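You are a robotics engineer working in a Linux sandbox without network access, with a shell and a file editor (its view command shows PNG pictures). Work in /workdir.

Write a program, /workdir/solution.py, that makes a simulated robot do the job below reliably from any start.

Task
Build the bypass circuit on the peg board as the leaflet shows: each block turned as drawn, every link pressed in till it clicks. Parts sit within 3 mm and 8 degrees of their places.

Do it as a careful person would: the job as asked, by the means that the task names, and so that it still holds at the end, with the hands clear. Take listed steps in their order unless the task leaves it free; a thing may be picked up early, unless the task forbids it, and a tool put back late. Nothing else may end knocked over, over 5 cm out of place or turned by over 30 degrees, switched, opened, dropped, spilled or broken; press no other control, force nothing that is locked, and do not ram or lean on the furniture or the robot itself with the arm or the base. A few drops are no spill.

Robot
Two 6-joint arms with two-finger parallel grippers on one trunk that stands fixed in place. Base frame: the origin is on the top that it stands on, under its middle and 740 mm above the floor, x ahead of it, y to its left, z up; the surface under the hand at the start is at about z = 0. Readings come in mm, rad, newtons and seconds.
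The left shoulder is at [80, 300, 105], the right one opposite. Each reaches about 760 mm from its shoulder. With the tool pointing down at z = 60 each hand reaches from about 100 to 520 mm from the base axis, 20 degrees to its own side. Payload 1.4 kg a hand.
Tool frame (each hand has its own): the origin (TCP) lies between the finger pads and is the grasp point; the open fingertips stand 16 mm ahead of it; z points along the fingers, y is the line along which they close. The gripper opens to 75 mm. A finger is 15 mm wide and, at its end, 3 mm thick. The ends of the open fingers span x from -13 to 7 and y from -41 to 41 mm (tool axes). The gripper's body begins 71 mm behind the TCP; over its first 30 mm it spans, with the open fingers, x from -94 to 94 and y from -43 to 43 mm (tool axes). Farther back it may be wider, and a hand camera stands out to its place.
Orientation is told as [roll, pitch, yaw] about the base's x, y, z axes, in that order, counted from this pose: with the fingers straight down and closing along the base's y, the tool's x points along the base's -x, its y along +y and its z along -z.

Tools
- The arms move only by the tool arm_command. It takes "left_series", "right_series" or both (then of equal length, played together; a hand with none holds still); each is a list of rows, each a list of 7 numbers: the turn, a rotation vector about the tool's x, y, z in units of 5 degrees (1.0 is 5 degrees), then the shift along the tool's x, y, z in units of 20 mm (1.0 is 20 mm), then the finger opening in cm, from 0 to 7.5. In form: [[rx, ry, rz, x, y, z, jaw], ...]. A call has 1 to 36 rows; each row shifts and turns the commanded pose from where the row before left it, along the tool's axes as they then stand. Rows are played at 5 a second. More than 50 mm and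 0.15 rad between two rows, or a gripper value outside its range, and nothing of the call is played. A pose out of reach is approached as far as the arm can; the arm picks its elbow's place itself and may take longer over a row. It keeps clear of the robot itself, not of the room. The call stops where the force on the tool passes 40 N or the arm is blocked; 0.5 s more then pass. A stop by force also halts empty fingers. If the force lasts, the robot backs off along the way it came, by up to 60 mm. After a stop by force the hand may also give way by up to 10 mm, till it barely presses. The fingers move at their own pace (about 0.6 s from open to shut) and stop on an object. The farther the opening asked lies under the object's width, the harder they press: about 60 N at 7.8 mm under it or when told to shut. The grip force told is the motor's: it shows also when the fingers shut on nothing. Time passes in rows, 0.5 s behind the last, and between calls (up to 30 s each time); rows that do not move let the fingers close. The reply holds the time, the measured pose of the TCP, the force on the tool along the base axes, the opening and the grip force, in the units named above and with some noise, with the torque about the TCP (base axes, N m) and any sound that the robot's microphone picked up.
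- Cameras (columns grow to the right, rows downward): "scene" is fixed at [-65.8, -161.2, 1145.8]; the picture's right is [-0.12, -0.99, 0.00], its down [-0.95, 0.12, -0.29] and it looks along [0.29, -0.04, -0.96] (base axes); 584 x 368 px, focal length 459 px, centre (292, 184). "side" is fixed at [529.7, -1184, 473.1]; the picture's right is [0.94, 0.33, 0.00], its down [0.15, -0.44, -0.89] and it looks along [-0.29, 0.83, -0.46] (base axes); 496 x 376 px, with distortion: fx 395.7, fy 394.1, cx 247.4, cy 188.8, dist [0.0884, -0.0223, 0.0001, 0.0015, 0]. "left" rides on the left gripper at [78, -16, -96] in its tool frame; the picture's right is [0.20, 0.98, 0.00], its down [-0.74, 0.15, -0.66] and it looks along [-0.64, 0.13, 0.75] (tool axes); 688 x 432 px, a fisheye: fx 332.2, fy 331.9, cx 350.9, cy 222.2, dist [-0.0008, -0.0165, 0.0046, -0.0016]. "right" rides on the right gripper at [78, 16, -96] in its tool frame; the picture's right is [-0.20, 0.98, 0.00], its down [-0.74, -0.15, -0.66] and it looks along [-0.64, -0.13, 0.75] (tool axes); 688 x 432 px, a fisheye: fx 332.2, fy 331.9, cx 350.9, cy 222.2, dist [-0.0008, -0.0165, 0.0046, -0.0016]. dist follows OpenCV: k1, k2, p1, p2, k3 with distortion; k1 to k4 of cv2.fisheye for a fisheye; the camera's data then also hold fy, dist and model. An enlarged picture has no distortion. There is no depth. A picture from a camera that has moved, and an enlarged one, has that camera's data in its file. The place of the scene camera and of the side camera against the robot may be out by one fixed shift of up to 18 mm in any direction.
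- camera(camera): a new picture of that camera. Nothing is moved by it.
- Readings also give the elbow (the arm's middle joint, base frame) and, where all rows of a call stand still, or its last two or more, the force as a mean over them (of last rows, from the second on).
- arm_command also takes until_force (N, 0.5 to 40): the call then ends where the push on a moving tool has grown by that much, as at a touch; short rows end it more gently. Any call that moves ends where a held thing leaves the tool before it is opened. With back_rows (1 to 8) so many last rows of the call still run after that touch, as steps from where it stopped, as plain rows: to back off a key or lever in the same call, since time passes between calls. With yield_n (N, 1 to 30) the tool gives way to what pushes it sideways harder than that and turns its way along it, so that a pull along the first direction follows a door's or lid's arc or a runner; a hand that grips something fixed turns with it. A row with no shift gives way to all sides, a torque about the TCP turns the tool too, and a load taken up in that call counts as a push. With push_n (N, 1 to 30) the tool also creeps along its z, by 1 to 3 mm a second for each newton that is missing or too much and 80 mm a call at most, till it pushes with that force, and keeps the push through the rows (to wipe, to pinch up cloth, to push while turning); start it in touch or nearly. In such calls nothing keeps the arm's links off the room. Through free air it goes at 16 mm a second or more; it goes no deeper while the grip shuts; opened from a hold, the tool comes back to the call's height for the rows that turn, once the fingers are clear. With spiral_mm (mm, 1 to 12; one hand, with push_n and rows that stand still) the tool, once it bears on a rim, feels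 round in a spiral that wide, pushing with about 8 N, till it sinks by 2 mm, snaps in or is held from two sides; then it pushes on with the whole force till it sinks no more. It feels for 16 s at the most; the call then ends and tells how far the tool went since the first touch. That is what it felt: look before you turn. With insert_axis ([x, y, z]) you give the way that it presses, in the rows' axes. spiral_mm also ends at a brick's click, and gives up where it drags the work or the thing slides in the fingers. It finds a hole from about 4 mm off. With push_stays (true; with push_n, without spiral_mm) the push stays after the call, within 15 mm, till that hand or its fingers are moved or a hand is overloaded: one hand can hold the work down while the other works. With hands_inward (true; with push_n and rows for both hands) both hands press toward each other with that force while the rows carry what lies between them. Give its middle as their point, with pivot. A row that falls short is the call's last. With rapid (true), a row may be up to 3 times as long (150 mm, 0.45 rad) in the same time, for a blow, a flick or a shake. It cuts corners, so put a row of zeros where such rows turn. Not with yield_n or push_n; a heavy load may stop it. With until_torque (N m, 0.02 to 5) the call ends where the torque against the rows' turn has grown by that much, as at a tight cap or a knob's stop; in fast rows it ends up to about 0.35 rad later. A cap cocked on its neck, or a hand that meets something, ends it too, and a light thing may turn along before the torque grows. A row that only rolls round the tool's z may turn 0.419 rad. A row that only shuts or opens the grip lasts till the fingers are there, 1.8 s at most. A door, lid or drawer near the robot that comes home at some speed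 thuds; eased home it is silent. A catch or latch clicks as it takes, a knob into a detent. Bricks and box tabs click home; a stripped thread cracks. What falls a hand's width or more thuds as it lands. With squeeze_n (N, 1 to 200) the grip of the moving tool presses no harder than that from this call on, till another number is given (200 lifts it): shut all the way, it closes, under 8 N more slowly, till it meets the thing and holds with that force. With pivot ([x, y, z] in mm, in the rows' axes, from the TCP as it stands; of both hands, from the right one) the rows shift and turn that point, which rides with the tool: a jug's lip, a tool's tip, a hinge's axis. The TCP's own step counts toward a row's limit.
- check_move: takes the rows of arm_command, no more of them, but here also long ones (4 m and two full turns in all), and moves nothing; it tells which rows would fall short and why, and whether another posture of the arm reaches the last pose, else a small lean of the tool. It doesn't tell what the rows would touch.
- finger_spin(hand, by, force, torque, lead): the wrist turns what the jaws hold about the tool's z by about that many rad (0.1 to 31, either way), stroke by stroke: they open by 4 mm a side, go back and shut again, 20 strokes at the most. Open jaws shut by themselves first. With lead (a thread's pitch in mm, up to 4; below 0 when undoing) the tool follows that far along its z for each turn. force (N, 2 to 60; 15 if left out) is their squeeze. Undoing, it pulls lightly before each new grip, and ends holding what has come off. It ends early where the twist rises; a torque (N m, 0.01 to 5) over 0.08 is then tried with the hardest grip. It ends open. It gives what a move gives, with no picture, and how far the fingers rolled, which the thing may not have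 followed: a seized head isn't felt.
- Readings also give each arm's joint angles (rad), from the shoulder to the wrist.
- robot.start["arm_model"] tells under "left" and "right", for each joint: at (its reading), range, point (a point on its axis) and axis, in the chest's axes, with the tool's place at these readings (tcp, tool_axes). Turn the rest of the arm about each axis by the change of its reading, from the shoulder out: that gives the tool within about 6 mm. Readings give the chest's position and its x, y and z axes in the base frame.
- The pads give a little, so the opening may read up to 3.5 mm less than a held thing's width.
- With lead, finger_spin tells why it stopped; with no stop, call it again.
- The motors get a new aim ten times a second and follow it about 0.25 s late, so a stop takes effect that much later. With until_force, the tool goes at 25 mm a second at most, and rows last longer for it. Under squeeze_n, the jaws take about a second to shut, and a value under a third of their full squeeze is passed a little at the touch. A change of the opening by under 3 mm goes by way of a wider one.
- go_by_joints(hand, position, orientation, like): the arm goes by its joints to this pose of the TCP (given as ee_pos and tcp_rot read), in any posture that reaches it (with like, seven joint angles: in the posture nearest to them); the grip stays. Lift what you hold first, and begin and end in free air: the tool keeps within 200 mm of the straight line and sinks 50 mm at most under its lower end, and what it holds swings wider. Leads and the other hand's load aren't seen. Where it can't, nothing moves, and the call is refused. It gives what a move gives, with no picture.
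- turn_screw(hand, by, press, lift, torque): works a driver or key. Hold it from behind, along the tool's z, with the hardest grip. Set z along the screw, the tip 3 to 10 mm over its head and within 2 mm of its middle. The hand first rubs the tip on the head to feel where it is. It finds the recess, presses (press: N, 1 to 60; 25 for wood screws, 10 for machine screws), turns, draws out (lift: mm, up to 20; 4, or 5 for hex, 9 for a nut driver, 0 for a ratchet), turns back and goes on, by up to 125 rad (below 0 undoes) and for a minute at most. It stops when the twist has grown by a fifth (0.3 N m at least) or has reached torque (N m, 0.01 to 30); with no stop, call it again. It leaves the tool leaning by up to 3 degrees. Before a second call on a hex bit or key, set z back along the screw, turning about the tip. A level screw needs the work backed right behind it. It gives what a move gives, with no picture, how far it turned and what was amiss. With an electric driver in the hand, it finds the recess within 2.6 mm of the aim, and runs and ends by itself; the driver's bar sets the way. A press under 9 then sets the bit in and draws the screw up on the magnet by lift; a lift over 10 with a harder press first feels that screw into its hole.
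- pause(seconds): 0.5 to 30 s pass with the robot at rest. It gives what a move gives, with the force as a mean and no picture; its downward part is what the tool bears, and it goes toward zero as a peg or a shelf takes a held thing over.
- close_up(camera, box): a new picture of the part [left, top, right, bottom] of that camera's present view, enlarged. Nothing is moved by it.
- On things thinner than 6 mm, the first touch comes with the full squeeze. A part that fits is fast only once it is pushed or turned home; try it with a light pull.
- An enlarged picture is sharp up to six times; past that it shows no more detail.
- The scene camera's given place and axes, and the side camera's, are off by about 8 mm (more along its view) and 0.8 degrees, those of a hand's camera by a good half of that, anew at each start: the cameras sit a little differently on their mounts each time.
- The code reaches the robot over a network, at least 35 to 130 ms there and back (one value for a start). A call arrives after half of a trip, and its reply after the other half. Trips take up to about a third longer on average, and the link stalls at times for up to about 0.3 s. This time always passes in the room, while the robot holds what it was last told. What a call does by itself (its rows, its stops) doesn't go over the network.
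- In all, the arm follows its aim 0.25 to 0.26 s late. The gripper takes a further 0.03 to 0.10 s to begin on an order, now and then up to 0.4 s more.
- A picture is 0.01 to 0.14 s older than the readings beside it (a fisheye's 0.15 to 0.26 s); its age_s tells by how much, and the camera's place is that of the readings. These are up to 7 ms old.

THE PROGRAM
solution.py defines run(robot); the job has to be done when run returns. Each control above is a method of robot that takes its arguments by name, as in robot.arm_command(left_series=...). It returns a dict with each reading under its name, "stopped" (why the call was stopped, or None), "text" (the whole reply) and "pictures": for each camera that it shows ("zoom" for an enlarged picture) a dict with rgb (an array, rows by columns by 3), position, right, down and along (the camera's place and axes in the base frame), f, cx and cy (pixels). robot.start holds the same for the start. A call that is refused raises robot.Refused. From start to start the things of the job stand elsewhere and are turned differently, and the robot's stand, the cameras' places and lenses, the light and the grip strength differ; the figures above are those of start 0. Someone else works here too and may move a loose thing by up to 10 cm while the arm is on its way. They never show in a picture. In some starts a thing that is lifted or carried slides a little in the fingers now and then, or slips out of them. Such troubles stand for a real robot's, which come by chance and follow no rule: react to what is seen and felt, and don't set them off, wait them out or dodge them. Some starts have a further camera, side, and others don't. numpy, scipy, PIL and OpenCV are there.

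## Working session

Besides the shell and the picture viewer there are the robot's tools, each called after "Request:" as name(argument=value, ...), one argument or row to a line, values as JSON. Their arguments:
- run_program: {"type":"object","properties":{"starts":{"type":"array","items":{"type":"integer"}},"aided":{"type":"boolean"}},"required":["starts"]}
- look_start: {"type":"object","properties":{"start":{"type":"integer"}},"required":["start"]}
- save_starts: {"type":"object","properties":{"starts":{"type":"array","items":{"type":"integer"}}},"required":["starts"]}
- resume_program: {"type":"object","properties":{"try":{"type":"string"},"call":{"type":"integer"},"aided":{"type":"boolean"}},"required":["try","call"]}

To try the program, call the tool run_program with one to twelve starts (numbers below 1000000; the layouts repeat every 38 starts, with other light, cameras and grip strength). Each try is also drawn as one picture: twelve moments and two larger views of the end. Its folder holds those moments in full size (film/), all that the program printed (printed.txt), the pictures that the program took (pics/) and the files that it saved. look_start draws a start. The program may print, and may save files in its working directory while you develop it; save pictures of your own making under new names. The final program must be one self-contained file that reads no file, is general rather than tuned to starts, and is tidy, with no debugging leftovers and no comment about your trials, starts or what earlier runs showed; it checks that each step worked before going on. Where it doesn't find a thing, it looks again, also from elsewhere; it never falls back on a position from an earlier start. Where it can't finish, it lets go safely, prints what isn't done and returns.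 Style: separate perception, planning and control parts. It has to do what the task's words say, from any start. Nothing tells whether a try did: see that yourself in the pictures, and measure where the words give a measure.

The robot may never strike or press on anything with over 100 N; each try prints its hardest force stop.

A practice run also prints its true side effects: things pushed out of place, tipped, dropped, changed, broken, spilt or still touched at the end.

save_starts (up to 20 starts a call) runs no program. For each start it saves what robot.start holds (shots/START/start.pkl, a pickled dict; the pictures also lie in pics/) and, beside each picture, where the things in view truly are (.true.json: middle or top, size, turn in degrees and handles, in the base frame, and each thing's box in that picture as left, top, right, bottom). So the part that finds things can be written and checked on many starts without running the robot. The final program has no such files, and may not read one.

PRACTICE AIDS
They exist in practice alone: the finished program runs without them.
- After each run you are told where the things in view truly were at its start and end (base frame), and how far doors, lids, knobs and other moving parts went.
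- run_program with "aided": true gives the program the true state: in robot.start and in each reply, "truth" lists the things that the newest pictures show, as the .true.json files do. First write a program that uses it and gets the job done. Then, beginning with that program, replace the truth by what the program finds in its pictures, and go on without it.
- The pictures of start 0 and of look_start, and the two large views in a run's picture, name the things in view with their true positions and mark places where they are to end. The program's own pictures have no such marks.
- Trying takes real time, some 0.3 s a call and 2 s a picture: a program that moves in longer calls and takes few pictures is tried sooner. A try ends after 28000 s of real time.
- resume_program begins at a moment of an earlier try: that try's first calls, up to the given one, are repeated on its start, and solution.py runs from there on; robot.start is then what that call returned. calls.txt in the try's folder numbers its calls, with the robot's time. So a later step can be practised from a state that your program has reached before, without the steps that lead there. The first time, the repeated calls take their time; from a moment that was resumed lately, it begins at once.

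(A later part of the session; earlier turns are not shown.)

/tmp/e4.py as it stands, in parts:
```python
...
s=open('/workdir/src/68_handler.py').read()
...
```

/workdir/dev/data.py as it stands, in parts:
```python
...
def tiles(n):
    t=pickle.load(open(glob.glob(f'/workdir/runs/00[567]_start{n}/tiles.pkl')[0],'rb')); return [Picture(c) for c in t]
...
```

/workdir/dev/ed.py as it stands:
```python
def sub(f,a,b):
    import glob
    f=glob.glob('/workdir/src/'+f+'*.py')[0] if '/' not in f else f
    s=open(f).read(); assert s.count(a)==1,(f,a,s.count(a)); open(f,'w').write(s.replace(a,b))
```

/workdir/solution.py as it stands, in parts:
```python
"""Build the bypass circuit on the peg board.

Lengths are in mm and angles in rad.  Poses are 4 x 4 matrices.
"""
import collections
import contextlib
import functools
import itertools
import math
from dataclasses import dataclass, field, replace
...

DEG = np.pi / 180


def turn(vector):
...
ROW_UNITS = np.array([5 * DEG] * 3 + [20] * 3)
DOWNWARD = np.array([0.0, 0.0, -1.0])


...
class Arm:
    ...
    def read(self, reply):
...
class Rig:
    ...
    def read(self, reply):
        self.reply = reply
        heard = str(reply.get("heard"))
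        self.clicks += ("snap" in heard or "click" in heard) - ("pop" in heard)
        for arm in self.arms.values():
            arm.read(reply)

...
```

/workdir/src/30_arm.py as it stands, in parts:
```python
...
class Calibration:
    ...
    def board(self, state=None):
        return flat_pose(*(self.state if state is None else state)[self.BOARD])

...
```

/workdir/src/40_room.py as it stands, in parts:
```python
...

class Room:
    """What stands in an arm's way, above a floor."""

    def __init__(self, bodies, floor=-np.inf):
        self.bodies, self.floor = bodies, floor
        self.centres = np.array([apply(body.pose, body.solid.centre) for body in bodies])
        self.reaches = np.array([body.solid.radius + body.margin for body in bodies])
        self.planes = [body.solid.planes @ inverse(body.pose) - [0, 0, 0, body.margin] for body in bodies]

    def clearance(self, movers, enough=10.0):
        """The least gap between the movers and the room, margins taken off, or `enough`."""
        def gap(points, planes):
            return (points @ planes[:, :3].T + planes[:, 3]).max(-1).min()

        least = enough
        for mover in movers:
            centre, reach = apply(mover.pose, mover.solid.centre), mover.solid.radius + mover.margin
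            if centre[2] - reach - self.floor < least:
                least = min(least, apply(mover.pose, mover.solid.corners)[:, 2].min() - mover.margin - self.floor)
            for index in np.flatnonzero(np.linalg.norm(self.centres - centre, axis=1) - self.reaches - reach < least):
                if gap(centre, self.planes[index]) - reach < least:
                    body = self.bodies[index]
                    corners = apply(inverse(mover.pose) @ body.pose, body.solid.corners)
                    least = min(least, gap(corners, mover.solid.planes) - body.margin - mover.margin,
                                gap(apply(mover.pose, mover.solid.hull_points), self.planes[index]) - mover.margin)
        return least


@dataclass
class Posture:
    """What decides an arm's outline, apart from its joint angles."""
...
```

```bash
cd /workdir/dev && export OMP_NUM_THREADS=1 && cp -r ../src /tmp/src_backup_1015 && cat build.py && git -C /workdir status 2>/dev/null | head -1; python3 - <<'EOF'
from ed import sub
import os,re
room=open('/workdir/src/40_room.py').read()
a=room.index('class Room:'); b=room.index('@dataclass\nclass Posture')
cls=room[a:b]
open('/workdir/src/40_room.py','w').write(room[:a]+room[b:])
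cls=cls.replace('"""What stands in an arm\'s way, above a floor."""','"""Bodies to keep clear of, above a floor."""')
sub('10','@dataclass\nclass Marks:', cls+'@dataclass\nclass Marks:')
sub('60','DOWNWARD = np.array([0.0, 0.0, -1.0])\n','')
sub('00','DEG = np.pi / 180\n','DEG = np.pi / 180\nDOWNWARD = np.array([0.0, 0.0, -1.0])\n')
sub('00','''"""Build the bypass circuit on the peg board.

Lengths are in mm and angles in rad.  Poses are 4 x 4 matrices.
"""''','''"""Build the bypass circuit on the peg board.

Perception finds the board and the parts by fitting their shapes to the edges in the pictures, and learns the arms'
errors from every view of the board.  Planning chooses a part, a hand and a grasp, and a way past everything else;
a part that lies the wrong way up goes by way of the other hand.  Control picks each part, measures it in the hand,
seats it and checks the result: a link by its click, and every part by a look.

Lengths are in mm and angles in rad.  Poses are 4 x 4 matrices.
"""''')
os.rename('/workdir/src/30_arm.py','/workdir/src/15_arm.py')
EOF
python3 build.py && python3 lint.py; grep -n "^# [A-Z]" ../solution.py; grep -n -i "trial\|debug\|earlier\|truth\|open(\|start 0\|todo" ../solution.py; cd /workdir && python3 -c "import solution; print('ok')"; rm -rf /workdir/__pycache__
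```

```text
import glob,sys
def source(): return ''.join(open(f).read() for f in sorted(glob.glob('/workdir/src/*.py')))
def load(g):
    for f in sorted(glob.glob('/workdir/src/*.py')): exec(compile(open(f).read(),f,'exec'),g)
if __name__=='__main__':
    s=source().rstrip()+'\n'
    for f in sys.argv[1:]: s+='\n\n'+open(f).read()
    open('/workdir/solution.py','w').write(s); print(len(s.splitlines()),'lines')
2598 lines
undefined []
unused ['run']
self attrs []
long []
24:# Geometry
141:# Shapes
293:# The kit, the leaflet's plan and the gripper
449:# A finger in the tool's frame, with y counted outward from half the opening.
478:# The arms' kinematics and calibration
635:# Perception: pictures and the fitting of shapes to their edges
852:# Perception: finding loose parts
1128:# Perception: what stands where
1387:# Planning: room for the arms, and paths
1548:# Planning: grasps and handovers
1661:# Planning: which part goes where, by which hand
1884:# Control: the arms and their cameras
2073:# Control: going about and looking
2279:# Control: picking, passing on and seating
2424:# Control: the job
ok
```

```bash
cd /workdir; cp solution.py /tmp/solution_v1.py; md5sum solution.py
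```

```text
414b16d02da7e9d2a362724f6e12210f  solution.py
```

Request:
run_program(
  starts=[20,21,22,23,24,25,26,27,28,29],
)

```text
start 20: the program ran to its end; ended at 1332 s after 834 calls; force stops 0; side effects: none; picture: runs/031_start20/film.png
truly, at the start (base frame, mm): inlet block middle [281.0, 180.0, 9.0], turned -65.0 degrees; outlet block middle [134.0, -63.0, 9.0], turned 95.0 degrees; tee block middle [481.0, 173.0, 9.0], turned 159.0 degrees; tee block middle [200.0, -129.0, 9.0], turned -8.0 degrees; coil block middle [287.0, 56.0, 9.0], turned 50.0 degrees; sensor block middle [558.0, 120.0, 9.0], turned -90.0 degrees; elbow block middle [209.0, -12.0, 9.0], turned 154.0 degrees; elbow block middle [410.0, 188.0, 9.0], turned -163.0 degrees; elbow block middle [280.0, 275.0, 9.0], turned 177.0 degrees; elbow block middle [476.0, 43.0, 9.0], turned 105.0 degrees; short link middle [433.0, -562.0, 9.0], turned -18.0 degrees; short link middle [176.0, -384.0, 9.0], turned 8.0 degrees; short link middle [241.0, -292.0, 9.0], turned 105.0 degrees; short link middle [512.0, -441.0, 9.0], turned -137.0 degrees; short link middle [149.0, -304.0, 9.0], turned -109.0 degrees; short link middle [156.0, -498.0, 9.0], turned 69.0 degrees
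truly, at the end (base frame, mm): inlet block middle [360.0, -60.0, 21.0], turned -90.0 degrees; outlet block middle [360.0, -180.0, 21.0], turned -90.0 degrees; tee block middle [360.0, -120.0, 21.0], turned -90.0 degrees; tee block middle [360.0, -240.0, 21.0], turned -90.0 degrees; coil block middle [432.0, -180.0, 21.0], turned 90.0 degrees; sensor block middle [288.0, -180.0, 21.0], turned -90.0 degrees; elbow block middle [432.0, -240.0, 21.0], turned 90.0 degrees; elbow block middle [288.0, -240.0, 21.0], turned 0.0 degrees; elbow block middle [288.0, -120.0, 21.0], turned -90.0 degrees; elbow block middle [432.0, -120.0, 21.0], turned -180.0 degrees; short link middle [432.0, -150.0, 32.0], turned 90.0 degrees; short link middle [288.0, -150.0, 32.0], turned 90.0 degrees; short link middle [360.0, -210.0, 32.0], turned 90.0 degrees; short link middle [360.0, -90.0, 32.0], turned 90.0 degrees; short link middle [432.0, -210.0, 32.0], turned -90.0 degrees; short link middle [288.0, -210.0, 32.0], turned -91.0 degrees
The circuit is built.

start 21: the program ran to its end; ended at 1375 s after 897 calls; force stops 0; side effects: none; picture: runs/031_start21/film.png
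truly, at the start (base frame, mm): inlet block middle [504.0, 278.0, 9.0], turned -145.0 degrees; outlet block middle [148.0, 352.0, 9.0], turned -136.0 degrees; tee block middle [174.0, 190.0, 9.0], turned -151.0 degrees; tee block middle [504.0, 207.0, 9.0], turned -19.0 degrees; coil block middle [321.0, 455.0, 9.0], turned 26.0 degrees; sensor block middle [469.0, 509.0, 9.0], turned 95.0 degrees; elbow block middle [259.0, 233.0, 9.0], turned -33.0 degrees; elbow block middle [394.0, 311.0, 9.0], turned -79.0 degrees; elbow block middle [299.0, 347.0, 9.0], turned 166.0 degrees; elbow block middle [452.0, 402.0, 9.0], turned 138.0 degrees; short link middle [364.0, -105.0, 11.0], turned -117.0 degrees; short link middle [138.0, -46.0, 9.0], turned -67.0 degrees; short link middle [574.0, -291.0, 9.0], turned 143.0 degrees; short link middle [296.0, -354.0, 9.0], turned -112.0 degrees; short link middle [493.0, -89.0, 9.0], turned 46.0 degrees; short link middle [185.0, -107.0, 9.0], turned 128.0 degrees
truly, at the end (base frame, mm): inlet block middle [360.0, 140.0, 21.0], turned -90.0 degrees; outlet block middle [360.0, 20.0, 21.0], turned -90.0 degrees; tee block middle [360.0, -40.0, 21.0], turned -90.0 degrees; tee block middle [360.0, 80.0, 21.0], turned -90.0 degrees; coil block middle [432.0, 20.0, 21.0], turned -90.0 degrees; sensor block middle [288.0, 20.0, 21.0], turned 90.0 degrees; elbow block middle [288.0, 80.0, 21.0], turned -90.0 degrees; elbow block middle [432.0, -40.0, 21.0], turned 90.0 degrees; elbow block middle [432.0, 80.0, 21.0], turned -180.0 degrees; elbow block middle [288.0, -40.0, 21.0], turned 0.0 degrees; short link middle [288.0, -10.0, 32.0], turned -90.0 degrees; short link middle [360.0, -10.0, 32.0], turned -90.0 degrees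; short link middle [432.0, 50.0, 32.0], turned -90.0 degrees; short link middle [360.0, 110.0, 32.0], turned -90.0 degrees; short link middle [288.0, 50.0, 32.0], turned 90.0 degrees; short link middle [432.0, -10.0, 32.0], turned 91.0 degrees
Trouble: the sensor block slipped in the left hand.
The circuit is built.

start 22: the program ran to its end; ended at 1331 s after 859 calls; force stops 0; side effects: none; picture: runs/031_start22/film.png
truly, at the start (base frame, mm): inlet block middle [392.0, 326.0, 9.0], turned 62.0 degrees; outlet block middle [420.0, 254.0, 9.0], turned 50.0 degrees; tee block middle [228.0, 409.0, 9.0], turned 144.0 degrees; tee block middle [497.0, 292.0, 9.0], turned -6.0 degrees; coil block middle [143.0, 430.0, 9.0], turned 42.0 degrees; sensor block middle [155.0, 225.0, 9.0], turned -66.0 degrees; elbow block middle [120.0, 107.0, 9.0], turned 61.0 degrees; elbow block middle [287.0, 271.0, 9.0], turned 177.0 degrees; elbow block middle [421.0, 417.0, 9.0], turned 5.0 degrees; elbow block middle [505.0, 418.0, 9.0], turned 51.0 degrees; short link middle [131.0, -119.0, 9.0], turned -1.0 degrees; short link middle [114.0, -171.0, 9.0], turned -97.0 degrees; short link middle [376.0, -395.0, 9.0], turned -134.0 degrees; short link middle [499.0, -324.0, 9.0], turned 97.0 degrees; short link middle [150.0, -16.0, 9.0], turned -146.0 degrees; short link middle [176.0, -164.0, 9.0], turned 55.0 degrees
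truly, at the end (base frame, mm): inlet block middle [360.0, 140.0, 21.0], turned -90.0 degrees; outlet block middle [360.0, 20.0, 21.0], turned -90.0 degrees; tee block middle [360.0, -40.0, 21.0], turned -90.0 degrees; tee block middle [360.0, 80.0, 21.0], turned -89.0 degrees; coil block middle [432.0, 20.0, 21.0], turned 90.0 degrees; sensor block middle [288.0, 20.0, 21.0], turned -90.0 degrees; elbow block middle [288.0, -40.0, 21.0], turned 0.0 degrees; elbow block middle [432.0, 80.0, 21.0], turned 180.0 degrees; elbow block middle [288.0, 80.0, 21.0], turned -90.0 degrees; elbow block middle [432.0, -40.0, 21.0], turned 90.0 degrees; short link middle [360.0, 110.0, 32.0], turned -91.0 degrees; short link middle [432.0, -10.0, 32.0], turned -90.0 degrees; short link middle [288.0, 50.0, 32.0], turned -90.0 degrees; short link middle [288.0, -10.0, 32.0], turned -91.0 degrees; short link middle [360.0, -10.0, 32.0], turned -90.0 degrees; short link middle [432.0, 50.0, 32.0], turned 90.0 degrees
Trouble: the right hand didn't get the long link.
The circuit is built.

start 23: the program ran to its end; ended at 1527 s after 971 calls; force stops 0; side effects: none; picture: runs/031_start23/film.png
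truly, at the start (base frame, mm): inlet block middle [444.0, -43.0, 9.0], turned -166.0 degrees; outlet block middle [182.0, 83.0, 9.0], turned -25.0 degrees; tee block middle [345.0, -36.0, 9.0], turned 93.0 degrees; tee block middle [433.0, 88.0, 9.0], turned -119.0 degrees; coil block middle [236.0, -106.0, 9.0], turned 88.0 degrees; sensor block middle [216.0, 158.0, 9.0], turned 70.0 degrees; elbow block middle [421.0, 22.0, 9.0], turned -178.0 degrees; elbow block middle [518.0, 118.0, 9.0], turned 131.0 degrees; elbow block middle [563.0, 26.0, 9.0], turned -151.0 degrees; elbow block middle [306.0, 150.0, 9.0], turned 1.0 degrees; short link middle [202.0, -268.0, 9.0], turned -147.0 degrees; short link middle [510.0, -511.0, 9.0], turned 101.0 degrees; short link middle [54.0, -474.0, 9.0], turned 57.0 degrees; short link middle [346.0, -684.0, 9.0], turned -78.0 degrees; short link middle [148.0, -406.0, 9.0], turned 95.0 degrees; short link middle [401.0, -658.0, 9.0], turned -132.0 degrees
truly, at the end (base frame, mm): inlet block middle [360.0, -160.0, 21.0], turned -90.0 degrees; outlet block middle [360.0, -280.0, 21.0], turned -90.0 degrees; tee block middle [360.0, -340.0, 21.0], turned -90.0 degrees; tee block middle [360.0, -220.0, 21.0], turned -89.0 degrees; coil block middle [432.0, -280.0, 21.0], turned 90.0 degrees; sensor block middle [288.0, -280.0, 21.0], turned 90.0 degrees; elbow block middle [432.0, -340.0, 21.0], turned 90.0 degrees; elbow block middle [288.0, -340.0, 21.0], turned 0.0 degrees; elbow block middle [432.0, -220.0, 21.0], turned 180.0 degrees; elbow block middle [288.0, -220.0, 21.0], turned -90.0 degrees; short link middle [360.0, -310.0, 32.0], turned -90.0 degrees; short link middle [288.0, -310.0, 32.0], turned 90.0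 degrees; short link middle [432.0, -250.0, 32.0], turned -90.0 degrees; short link middle [288.0, -250.0, 32.0], turned 90.0 degrees; short link middle [360.0, -190.0, 32.0], turned -90.0 degrees; short link middle [432.0, -310.0, 32.0], turned 89.0 degrees
Trouble: the elbow block isn't where it was.
Trouble: the long link isn't where it was.
The circuit is built.

start 24: the program ran to its end; ended at 1489 s after 958 calls; force stops 0; side effects: none; picture: runs/031_start24/film.png
truly, at the start (base frame, mm): inlet block middle [411.0, 697.0, 9.0], turned -78.0 degrees; outlet block middle [373.0, 622.0, 9.0], turned -46.0 degrees; tee block middle [205.0, 337.0, 9.0], turned -90.0 degrees; tee block middle [488.0, 431.0, 9.0], turned -58.0 degrees; coil block middle [220.0, 404.0, 9.0], turned -157.0 degrees; sensor block middle [487.0, 532.0, 9.0], turned -104.0 degrees; elbow block middle [108.0, 552.0, 9.0], turned -90.0 degrees; elbow block middle [361.0, 446.0, 9.0], turned 56.0 degrees; elbow block middle [203.0, 490.0, 9.0], turned 57.0 degrees; elbow block middle [302.0, 606.0, 9.0], turned 7.0 degrees; short link middle [122.0, -78.0, 9.0], turned -1.0 degrees; short link middle [177.0, -140.0, 9.0], turned 167.0 degrees; short link middle [146.0, 196.0, 9.0], turned -128.0 degrees; short link middle [355.0, 86.0, 11.0], turned -95.0 degrees; short link middle [460.0, 79.0, 9.0], turned -2.0 degrees; short link middle [505.0, 186.0, 9.0], turned 113.0 degrees
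truly, at the end (base frame, mm): inlet block middle [360.0, 340.0, 21.0], turned -90.0 degrees; outlet block middle [360.0, 220.0, 21.0], turned -90.0 degrees; tee block middle [360.0, 280.0, 21.0], turned -90.0 degrees; tee block middle [360.0, 160.0, 21.0], turned -90.0 degrees; coil block middle [432.0, 220.0, 21.0], turned 90.0 degrees; sensor block middle [288.0, 220.0, 21.0], turned -90.0 degrees; elbow block middle [432.0, 280.0, 21.0], turned -180.0 degrees; elbow block middle [432.0, 160.0, 21.0], turned 90.0 degrees; elbow block middle [288.0, 160.0, 21.0], turned 1.0 degrees; elbow block middle [288.0, 280.0, 21.0], turned -90.0 degrees; short link middle [288.0, 250.0, 32.0], turned -90.0 degrees; short link middle [360.0, 190.0, 32.0], turned -90.0 degrees; short link middle [360.0, 310.0, 32.0], turned -90.0 degrees; short link middle [288.0, 190.0, 32.0], turned -90.0 degrees; short link middle [432.0, 190.0, 32.0], turned -90.0 degrees; short link middle [432.0, 250.0, 32.0], turned 90.0 degrees
Trouble: the elbow block slipped in the left hand.
Trouble: the elbow block slipped in the left hand.
Trouble: the elbow block isn't where it was.
Trouble: the elbow block slipped in the left hand.
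Trouble: the elbow block slipped in the left hand.
The circuit is built.

start 25: the program ran to its end; ended at 1474 s after 885 calls; force stops 0; side effects: none; picture: runs/031_start25/film.png
truly, at the start (base frame, mm): inlet block middle [147.0, 9.0, 9.0], turned -122.0 degrees; outlet block middle [306.0, -9.0, 9.0], turned 114.0 degrees; tee block middle [397.0, 77.0, 9.0], turned -53.0 degrees; tee block middle [151.0, -186.0, 9.0], turned -158.0 degrees; coil block middle [559.0, 97.0, 9.0], turned -60.0 degrees; sensor block middle [485.0, -2.0, 9.0], turned -165.0 degrees; elbow block middle [255.0, 114.0, 9.0], turned 145.0 degrees; elbow block middle [432.0, 206.0, 9.0], turned -119.0 degrees; elbow block middle [209.0, 192.0, 9.0], turned -92.0 degrees; elbow block middle [418.0, -26.0, 9.0], turned 111.0 degrees; short link middle [549.0, -448.0, 9.0], turned -150.0 degrees; short link middle [252.0, -701.0, 9.0], turned 139.0 degrees; short link middle [503.0, -489.0, 9.0], turned -95.0 degrees; short link middle [379.0, -418.0, 9.0], turned -147.0 degrees; short link middle [216.0, -322.0, 9.0], turned -142.0 degrees; short link middle [118.0, -522.0, 9.0], turned 55.0 degrees
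truly, at the end (base frame, mm): inlet block middle [360.0, -160.0, 21.0], turned -90.0 degrees; outlet block middle [360.0, -280.0, 21.0], turned -90.0 degrees; tee block middle [360.0, -340.0, 21.0], turned -89.0 degrees; tee block middle [360.0, -220.0, 21.0], turned -90.0 degrees; coil block middle [432.0, -280.0, 21.0], turned -90.0 degrees; sensor block middle [288.0, -280.0, 21.0], turned -90.0 degrees; elbow block middle [432.0, -340.0, 21.0], turned 90.0 degrees; elbow block middle [288.0, -340.0, 21.0], turned 0.0 degrees; elbow block middle [288.0, -220.0, 21.0], turned -90.0 degrees; elbow block middle [432.0, -220.0, 21.0], turned 180.0 degrees; short link middle [432.0, -250.0, 32.0], turned -90.0 degrees; short link middle [288.0, -310.0, 32.0], turned 91.0 degrees; short link middle [360.0, -310.0, 32.0], turned 90.0 degrees; short link middle [432.0, -310.0, 32.0], turned 90.0 degrees; short link middle [360.0, -190.0, 32.0], turned -90.0 degrees; short link middle [288.0, -250.0, 32.0], turned -90.0 degrees
The circuit is built.

start 26: the program ran to its end; ended at 1486 s after 944 calls; force stops 0; side effects: none; picture: runs/031_start26/film.png
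truly, at the start (base frame, mm): inlet block middle [66.0, 585.0, 9.0], turned -144.0 degrees; outlet block middle [350.0, 500.0, 9.0], turned -141.0 degrees; tee block middle [196.0, 330.0, 9.0], turned -130.0 degrees; tee block middle [280.0, 458.0, 9.0], turned -89.0 degrees; coil block middle [226.0, 574.0, 9.0], turned 14.0 degrees; sensor block middle [433.0, 513.0, 9.0], turned 87.0 degrees; elbow block middle [375.0, 607.0, 9.0], turned -106.0 degrees; elbow block middle [106.0, 505.0, 9.0], turned 141.0 degrees; elbow block middle [195.0, 253.0, 9.0], turned 48.0 degrees; elbow block middle [148.0, 412.0, 9.0], turned -11.0 degrees; short link middle [233.0, 186.0, 9.0], turned -138.0 degrees; short link middle [347.0, 90.0, 9.0], turned 23.0 degrees; short link middle [318.0, -133.0, 9.0], turned -157.0 degrees; short link middle [93.0, -77.0, 9.0], turned -76.0 degrees; short link middle [245.0, -174.0, 9.0], turned 103.0 degrees; short link middle [492.0, -144.0, 9.0], turned -29.0 degrees
truly, at the end (base frame, mm): inlet block middle [360.0, 340.0, 21.0], turned -90.0 degrees; outlet block middle [360.0, 220.0, 21.0], turned -90.0 degrees; tee block middle [360.0, 280.0, 21.0], turned -90.0 degrees; tee block middle [360.0, 160.0, 21.0], turned -90.0 degrees; coil block middle [432.0, 220.0, 21.0], turned -90.0 degrees; sensor block middle [288.0, 220.0, 21.0], turned 90.0 degrees; elbow block middle [432.0, 280.0, 21.0], turned -180.0 degrees; elbow block middle [432.0, 160.0, 21.0], turned 90.0 degrees; elbow block middle [288.0, 280.0, 21.0], turned -90.0 degrees; elbow block middle [288.0, 160.0, 21.0], turned 0.0 degrees; short link middle [288.0, 250.0, 32.0], turned 90.0 degrees; short link middle [288.0, 190.0, 32.0], turned -90.0 degrees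; short link middle [432.0, 250.0, 32.0], turned 90.0 degrees; short link middle [360.0, 190.0, 32.0], turned -90.0 degrees; short link middle [432.0, 190.0, 32.0], turned 90.0 degrees; short link middle [360.0, 310.0, 32.0], turned 90.0 degrees
Trouble: the left arm fell short.
Trouble: the left arm fell short.
The circuit is built.

start 27: the program ran to its end; ended at 1344 s after 905 calls; force stops 0; side effects: none; picture: runs/031_start27/film.png
truly, at the start (base frame, mm): inlet block middle [463.0, 371.0, 9.0], turned 75.0 degrees; outlet block middle [439.0, 515.0, 9.0], turned 41.0 degrees; tee block middle [271.0, 365.0, 9.0], turned 101.0 degrees; tee block middle [354.0, 356.0, 9.0], turned 176.0 degrees; coil block middle [58.0, 447.0, 9.0], turned 105.0 degrees; sensor block middle [204.0, 407.0, 9.0], turned -28.0 degrees; elbow block middle [248.0, 476.0, 9.0], turned 83.0 degrees; elbow block middle [205.0, 297.0, 9.0], turned -75.0 degrees; elbow block middle [138.0, 158.0, 9.0], turned 69.0 degrees; elbow block middle [423.0, 594.0, 9.0], turned -92.0 degrees; short link middle [212.0, 36.0, 9.0], turned 153.0 degrees; short link middle [301.0, -6.0, 9.0], turned -152.0 degrees; short link middle [207.0, 186.0, 9.0], turned -164.0 degrees; short link middle [73.0, 109.0, 9.0], turned 159.0 degrees; short link middle [152.0, 75.0, 9.0], turned 177.0 degrees; short link middle [478.0, -237.0, 9.0], turned 40.0 degrees
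truly, at the end (base frame, mm): inlet block middle [360.0, 240.0, 21.0], turned -90.0 degrees; outlet block middle [360.0, 120.0, 21.0], turned -91.0 degrees; tee block middle [360.0, 60.0, 21.0], turned -90.0 degrees; tee block middle [360.0, 180.0, 21.0], turned -90.0 degrees; coil block middle [432.0, 120.0, 21.0], turned -90.0 degrees; sensor block middle [288.0, 120.0, 21.0], turned -90.0 degrees; elbow block middle [288.0, 60.0, 21.0], turned 1.0 degrees; elbow block middle [288.0, 180.0, 21.0], turned -90.0 degrees; elbow block middle [432.0, 60.0, 21.0], turned 90.0 degrees; elbow block middle [432.0, 180.0, 21.0], turned -180.0 degrees; short link middle [360.0, 90.0, 32.0], turned 91.0 degrees; short link middle [288.0, 150.0, 32.0], turned -90.0 degrees; short link middle [288.0, 90.0, 32.0], turned 90.0 degrees; short link middle [432.0, 150.0, 32.0], turned 91.0 degrees; short link middle [360.0, 210.0, 32.0], turned 90.0 degrees; short link middle [432.0, 90.0, 32.0], turned -90.0 degrees
Trouble: the tee block slipped in the left hand.
Trouble: the elbow block slipped in the left hand.
The circuit is built.

start 28: the program ran to its end; ended at 1497 s after 916 calls; force stops 0; side effects: none; picture: runs/031_start28/film.png
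truly, at the start (base frame, mm): inlet block middle [503.0, 407.0, 9.0], turned -21.0 degrees; outlet block middle [213.0, 276.0, 9.0], turned 8.0 degrees; tee block middle [182.0, 75.0, 9.0], turned -46.0 degrees; tee block middle [415.0, 410.0, 9.0], turned 23.0 degrees; coil block middle [496.0, 321.0, 9.0], turned -113.0 degrees; sensor block middle [165.0, 485.0, 9.0], turned 21.0 degrees; elbow block middle [199.0, 204.0, 9.0], turned -64.0 degrees; elbow block middle [288.0, 561.0, 9.0], turned 13.0 degrees; elbow block middle [257.0, 353.0, 9.0], turned 55.0 degrees; elbow block middle [321.0, 495.0, 9.0], turned 8.0 degrees; short link middle [335.0, -5.0, 9.0], turned 26.0 degrees; short link middle [450.0, -249.0, 9.0], turned -179.0 degrees; short link middle [159.0, 5.0, 9.0], turned 120.0 degrees; short link middle [466.0, 34.0, 13.0], turned -143.0 degrees; short link middle [475.0, -101.0, 6.0], turned -96.0 degrees; short link middle [166.0, -140.0, 9.0], turned 87.0 degrees
truly, at the end (base frame, mm): inlet block middle [360.0, 240.0, 21.0], turned -90.0 degrees; outlet block middle [360.0, 120.0, 21.0], turned -90.0 degrees; tee block middle [360.0, 60.0, 21.0], turned -90.0 degrees; tee block middle [360.0, 180.0, 21.0], turned -90.0 degrees; coil block middle [432.0, 120.0, 21.0], turned 91.0 degrees; sensor block middle [288.0, 120.0, 21.0], turned -90.0 degrees; elbow block middle [288.0, 180.0, 21.0], turned -90.0 degrees; elbow block middle [432.0, 180.0, 21.0], turned -180.0 degrees; elbow block middle [432.0, 60.0, 21.0], turned 90.0 degrees; elbow block middle [288.0, 60.0, 21.0], turned 1.0 degrees; short link middle [432.0, 90.0, 32.0], turned -90.0 degrees; short link middle [360.0, 90.0, 32.0], turned -90.0 degrees; short link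 middle [288.0, 90.0, 32.0], turned 91.0 degrees; short link middle [288.0, 150.0, 32.0], turned 90.0 degrees; short link middle [360.0, 210.0, 32.0], turned -90.0 degrees; short link middle [432.0, 150.0, 32.0], turned 90.0 degrees
Trouble: the elbow block slipped in the left hand.
Trouble: the elbow block slipped in the left hand.
The circuit is built.

start 29: the program ran to its end; ended at 1427 s after 881 calls; force stops 0; side effects: none; picture: runs/031_start29/film.png
truly, at the start (base frame, mm): inlet block middle [182.0, -184.0, 9.0], turned 73.0 degrees; outlet block middle [325.0, 210.0, 9.0], turned -50.0 degrees; tee block middle [331.0, 13.0, 9.0], turned -7.0 degrees; tee block middle [365.0, -71.0, 9.0], turned -111.0 degrees; coil block middle [456.0, 41.0, 9.0], turned -174.0 degrees; sensor block middle [407.0, 126.0, 9.0], turned -79.0 degrees; elbow block middle [279.0, 81.0, 9.0], turned 125.0 degrees; elbow block middle [163.0, -102.0, 9.0], turned -173.0 degrees; elbow block middle [244.0, 191.0, 9.0], turned 158.0 degrees; elbow block middle [222.0, -26.0, 9.0], turned -158.0 degrees; short link middle [146.0, -380.0, 9.0], turned 138.0 degrees; short link middle [185.0, -434.0, 9.0], turned 14.0 degrees; short link middle [109.0, -579.0, 9.0], turned -22.0 degrees; short link middle [639.0, -489.0, 9.0], turned 15.0 degrees; short link middle [376.0, -417.0, 6.0], turned 150.0 degrees; short link middle [143.0, -471.0, 9.0], turned -169.0 degrees
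truly, at the end (base frame, mm): inlet block middle [360.0, -160.0, 21.0], turned -89.0 degrees; outlet block middle [360.0, -280.0, 21.0], turned -90.0 degrees; tee block middle [360.0, -340.0, 21.0], turned -90.0 degrees; tee block middle [360.0, -220.0, 21.0], turned -90.0 degrees; coil block middle [432.0, -280.0, 21.0], turned 90.0 degrees; sensor block middle [288.0, -280.0, 21.0], turned -90.0 degrees; elbow block middle [288.0, -220.0, 21.0], turned -90.0 degrees; elbow block middle [432.0, -340.0, 21.0], turned 90.0 degrees; elbow block middle [288.0, -340.0, 21.0], turned 0.0 degrees; elbow block middle [432.0, -220.0, 21.0], turned -180.0 degrees; short link middle [432.0, -250.0, 32.0], turned -91.0 degrees; short link middle [360.0, -190.0, 32.0], turned 90.0 degrees; short link middle [288.0, -310.0, 32.0], turned -90.0 degrees; short link middle [432.0, -310.0, 32.0], turned -90.0 degrees; short link middle [360.0, -310.0, 32.0], turned -90.0 degrees; short link middle [288.0, -250.0, 32.0], turned -90.0 degrees
The circuit is built.
```

```bash
cd /workdir; ls runs/031_start20; ls runs/031_start20/pics | tail -8; ls runs/031_start20/pics | wc -l; tail -12 runs/031_start20/calls.txt | cut -c1-250; grep -c -i "snap" runs/031_start2*/calls.txt; python3 -c "
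from PIL import Image
import glob
print(Image.open(sorted(glob.glob('runs/031_start20/film/*'))[-1]).size)"; df -h /workdir | tail -1
```

```text
calls.txt
film
film.png
pics
printed.txt
solution.py
869_zoom.json
869_zoom.png
880_right.json
880_right.png
883_right.json
883_right.png
886_right.json
886_right.png
340
823 1311.3 s arm_command
824 1312.6 s arm_command
825 1313.7 s pause
826 1313.7 s camera
827 1315.7 s arm_command
828 1316.8 s pause
829 1316.8 s camera
830 1320.8 s arm_command
831 1321.9 s pause
832 1321.9 s camera
833 1327.6 s arm_command
834 1332.4 s arm_command
runs/031_start20/calls.txt:0
runs/031_start21/calls.txt:0
runs/031_start22/calls.txt:0
runs/031_start23/calls.txt:0
runs/031_start24/calls.txt:0
runs/031_start25/calls.txt:0
runs/031_start26/calls.txt:0
runs/031_start27/calls.txt:0
runs/031_start28/calls.txt:0
runs/031_start29/calls.txt:0
(640, 400)
/dev/vda        252G   12G   70G  15% /
```

```bash
cd /workdir/dev && cat > ends.py <<'EOF'
import sys,glob,json,re
import numpy as np, cv2
run=sys.argv[1]; tiles=[]
for d in sorted(glob.glob(f'/workdir/runs/{run}_start*'),key=lambda s:int(s.split('start')[1])):
    if len(sys.argv)>2 and d.split('start')[1] not in sys.argv[2:]: continue
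    f=[p for p in sorted(glob.glob(d+'/pics/*.png'),key=lambda p:int(p.split('/')[-1].split('_')[0])) if 'left' in p[-9:] or 'right' in p[-10:]][-1]
    im=cv2.imread(f); hsv=cv2.cvtColor(im,cv2.COLOR_BGR2HSV)
    m=((hsv[...,1]>140)&(hsv[...,2]>70)&((hsv[...,0]<22)|(hsv[...,0]>170))).astype(np.uint8)
    n,l,st,c=cv2.connectedComponentsWithStats(cv2.dilate(m,np.ones((25,25))))
    k=1+np.argmax(st[1:,4]); x,y,w,h=st[k,:4]; s=int(max(w,h)*0.62)+10; cx,cy=x+w//2,y+h//2
    big=cv2.copyMakeBorder(im,400,400,400,400,cv2.BORDER_CONSTANT)
    t=cv2.resize(big[400+cy-s:400+cy+s,400+cx-s:400+cx+s],(380,380),interpolation=cv2.INTER_CUBIC)
    cv2.putText(t,d.split('start')[1],(5,25),0,0.9,(0,255,255),2); tiles.append(t)
while len(tiles)%4: tiles.append(np.zeros_like(tiles[0]))
cv2.imwrite('/tmp/ends.png',np.vstack([np.hstack(tiles[i:i+4]) for i in range(0,len(tiles),4)]))
EOF
python3 ends.py 031
```

```text
(no output)
```

View /tmp/ends.png

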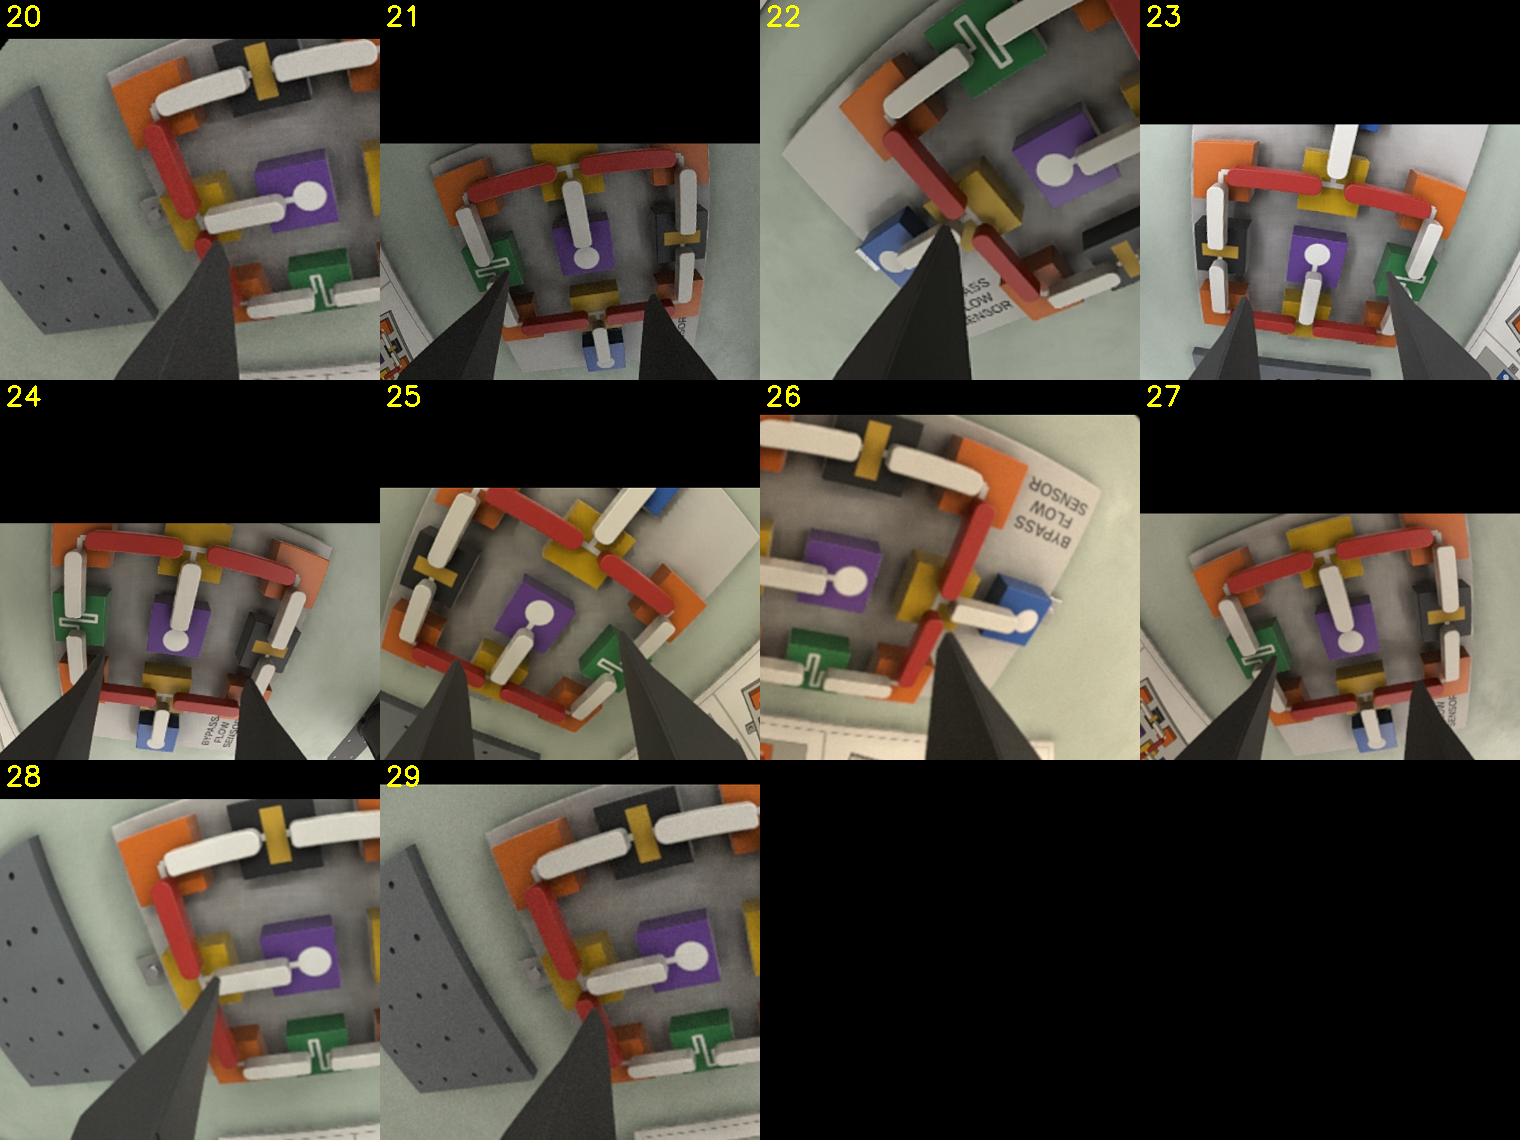

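```bash
cd /workdir/dev && cat > ends2.py <<'EOF'
import sys,glob,json,re
import numpy as np, cv2
run=sys.argv[1]; tiles=[]
for d in sorted(glob.glob(f'/workdir/runs/{run}_start*'),key=lambda s:int(s.split('start')[1])):
    im=cv2.imread(sorted(glob.glob(d+'/film/*'))[-1]); hsv=cv2.cvtColor(im,cv2.COLOR_BGR2HSV)
    m=((hsv[...,1]>120)&(hsv[...,2]>60)&((hsv[...,0]<22)|(hsv[...,0]>170))).astype(np.uint8); m[:150]=0
    n,l,st,c=cv2.connectedComponentsWithStats(cv2.dilate(m,np.ones((15,15))))
    k=1+np.argmax(st[1:,4]); x,y,w,h=st[k,:4]; s=58; cx,cy=x+w//2-8,y+h//2
    t=cv2.resize(im[cy-s:cy+s,cx-s:cx+s],(300,300),interpolation=cv2.INTER_CUBIC)
    cv2.putText(t,d.split('start')[1],(5,25),0,0.9,(0,255,255),2); tiles.append(t)
n=5 if len(tiles)%5==0 else 4
while len(tiles)%n: tiles.append(np.zeros_like(tiles[0]))
cv2.imwrite('/tmp/ends.png',np.vstack([np.hstack(tiles[i:i+n]) for i in range(0,len(tiles),n)]))
EOF
python3 ends2.py 031; ls /workdir/runs/031_start20/pics | head -30; cat /workdir/runs/031_start20/pics/$(ls /workdir/runs/031_start20/pics | grep zoom.json | head -1)
```

```text
000_left.json
000_left.png
000_right.json
000_right.png
000_scene.json
000_scene.png
000_side.json
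000_side.png
002_left.json
002_left.png
008_right.json
008_right.png
012_scene.json
012_scene.png
013_zoom.json
013_zoom.png
014_zoom.json
014_zoom.png
015_zoom.json
015_zoom.png
016_zoom.json
016_zoom.png
017_zoom.json
017_zoom.png
018_zoom.json
018_zoom.png
019_zoom.json
019_zoom.png
020_zoom.json
020_zoom.png
{"position": [-43.6, -47.0, 1415.6], "right": [-0.1966, -0.9805, 0.0], "down": [-0.9514, 0.1907, -0.2419], "along": [0.2372, -0.0476, -0.9703], "f": 1516.2, "cx": 875.8, "cy": 551.9, "age_s": 0.127}
```

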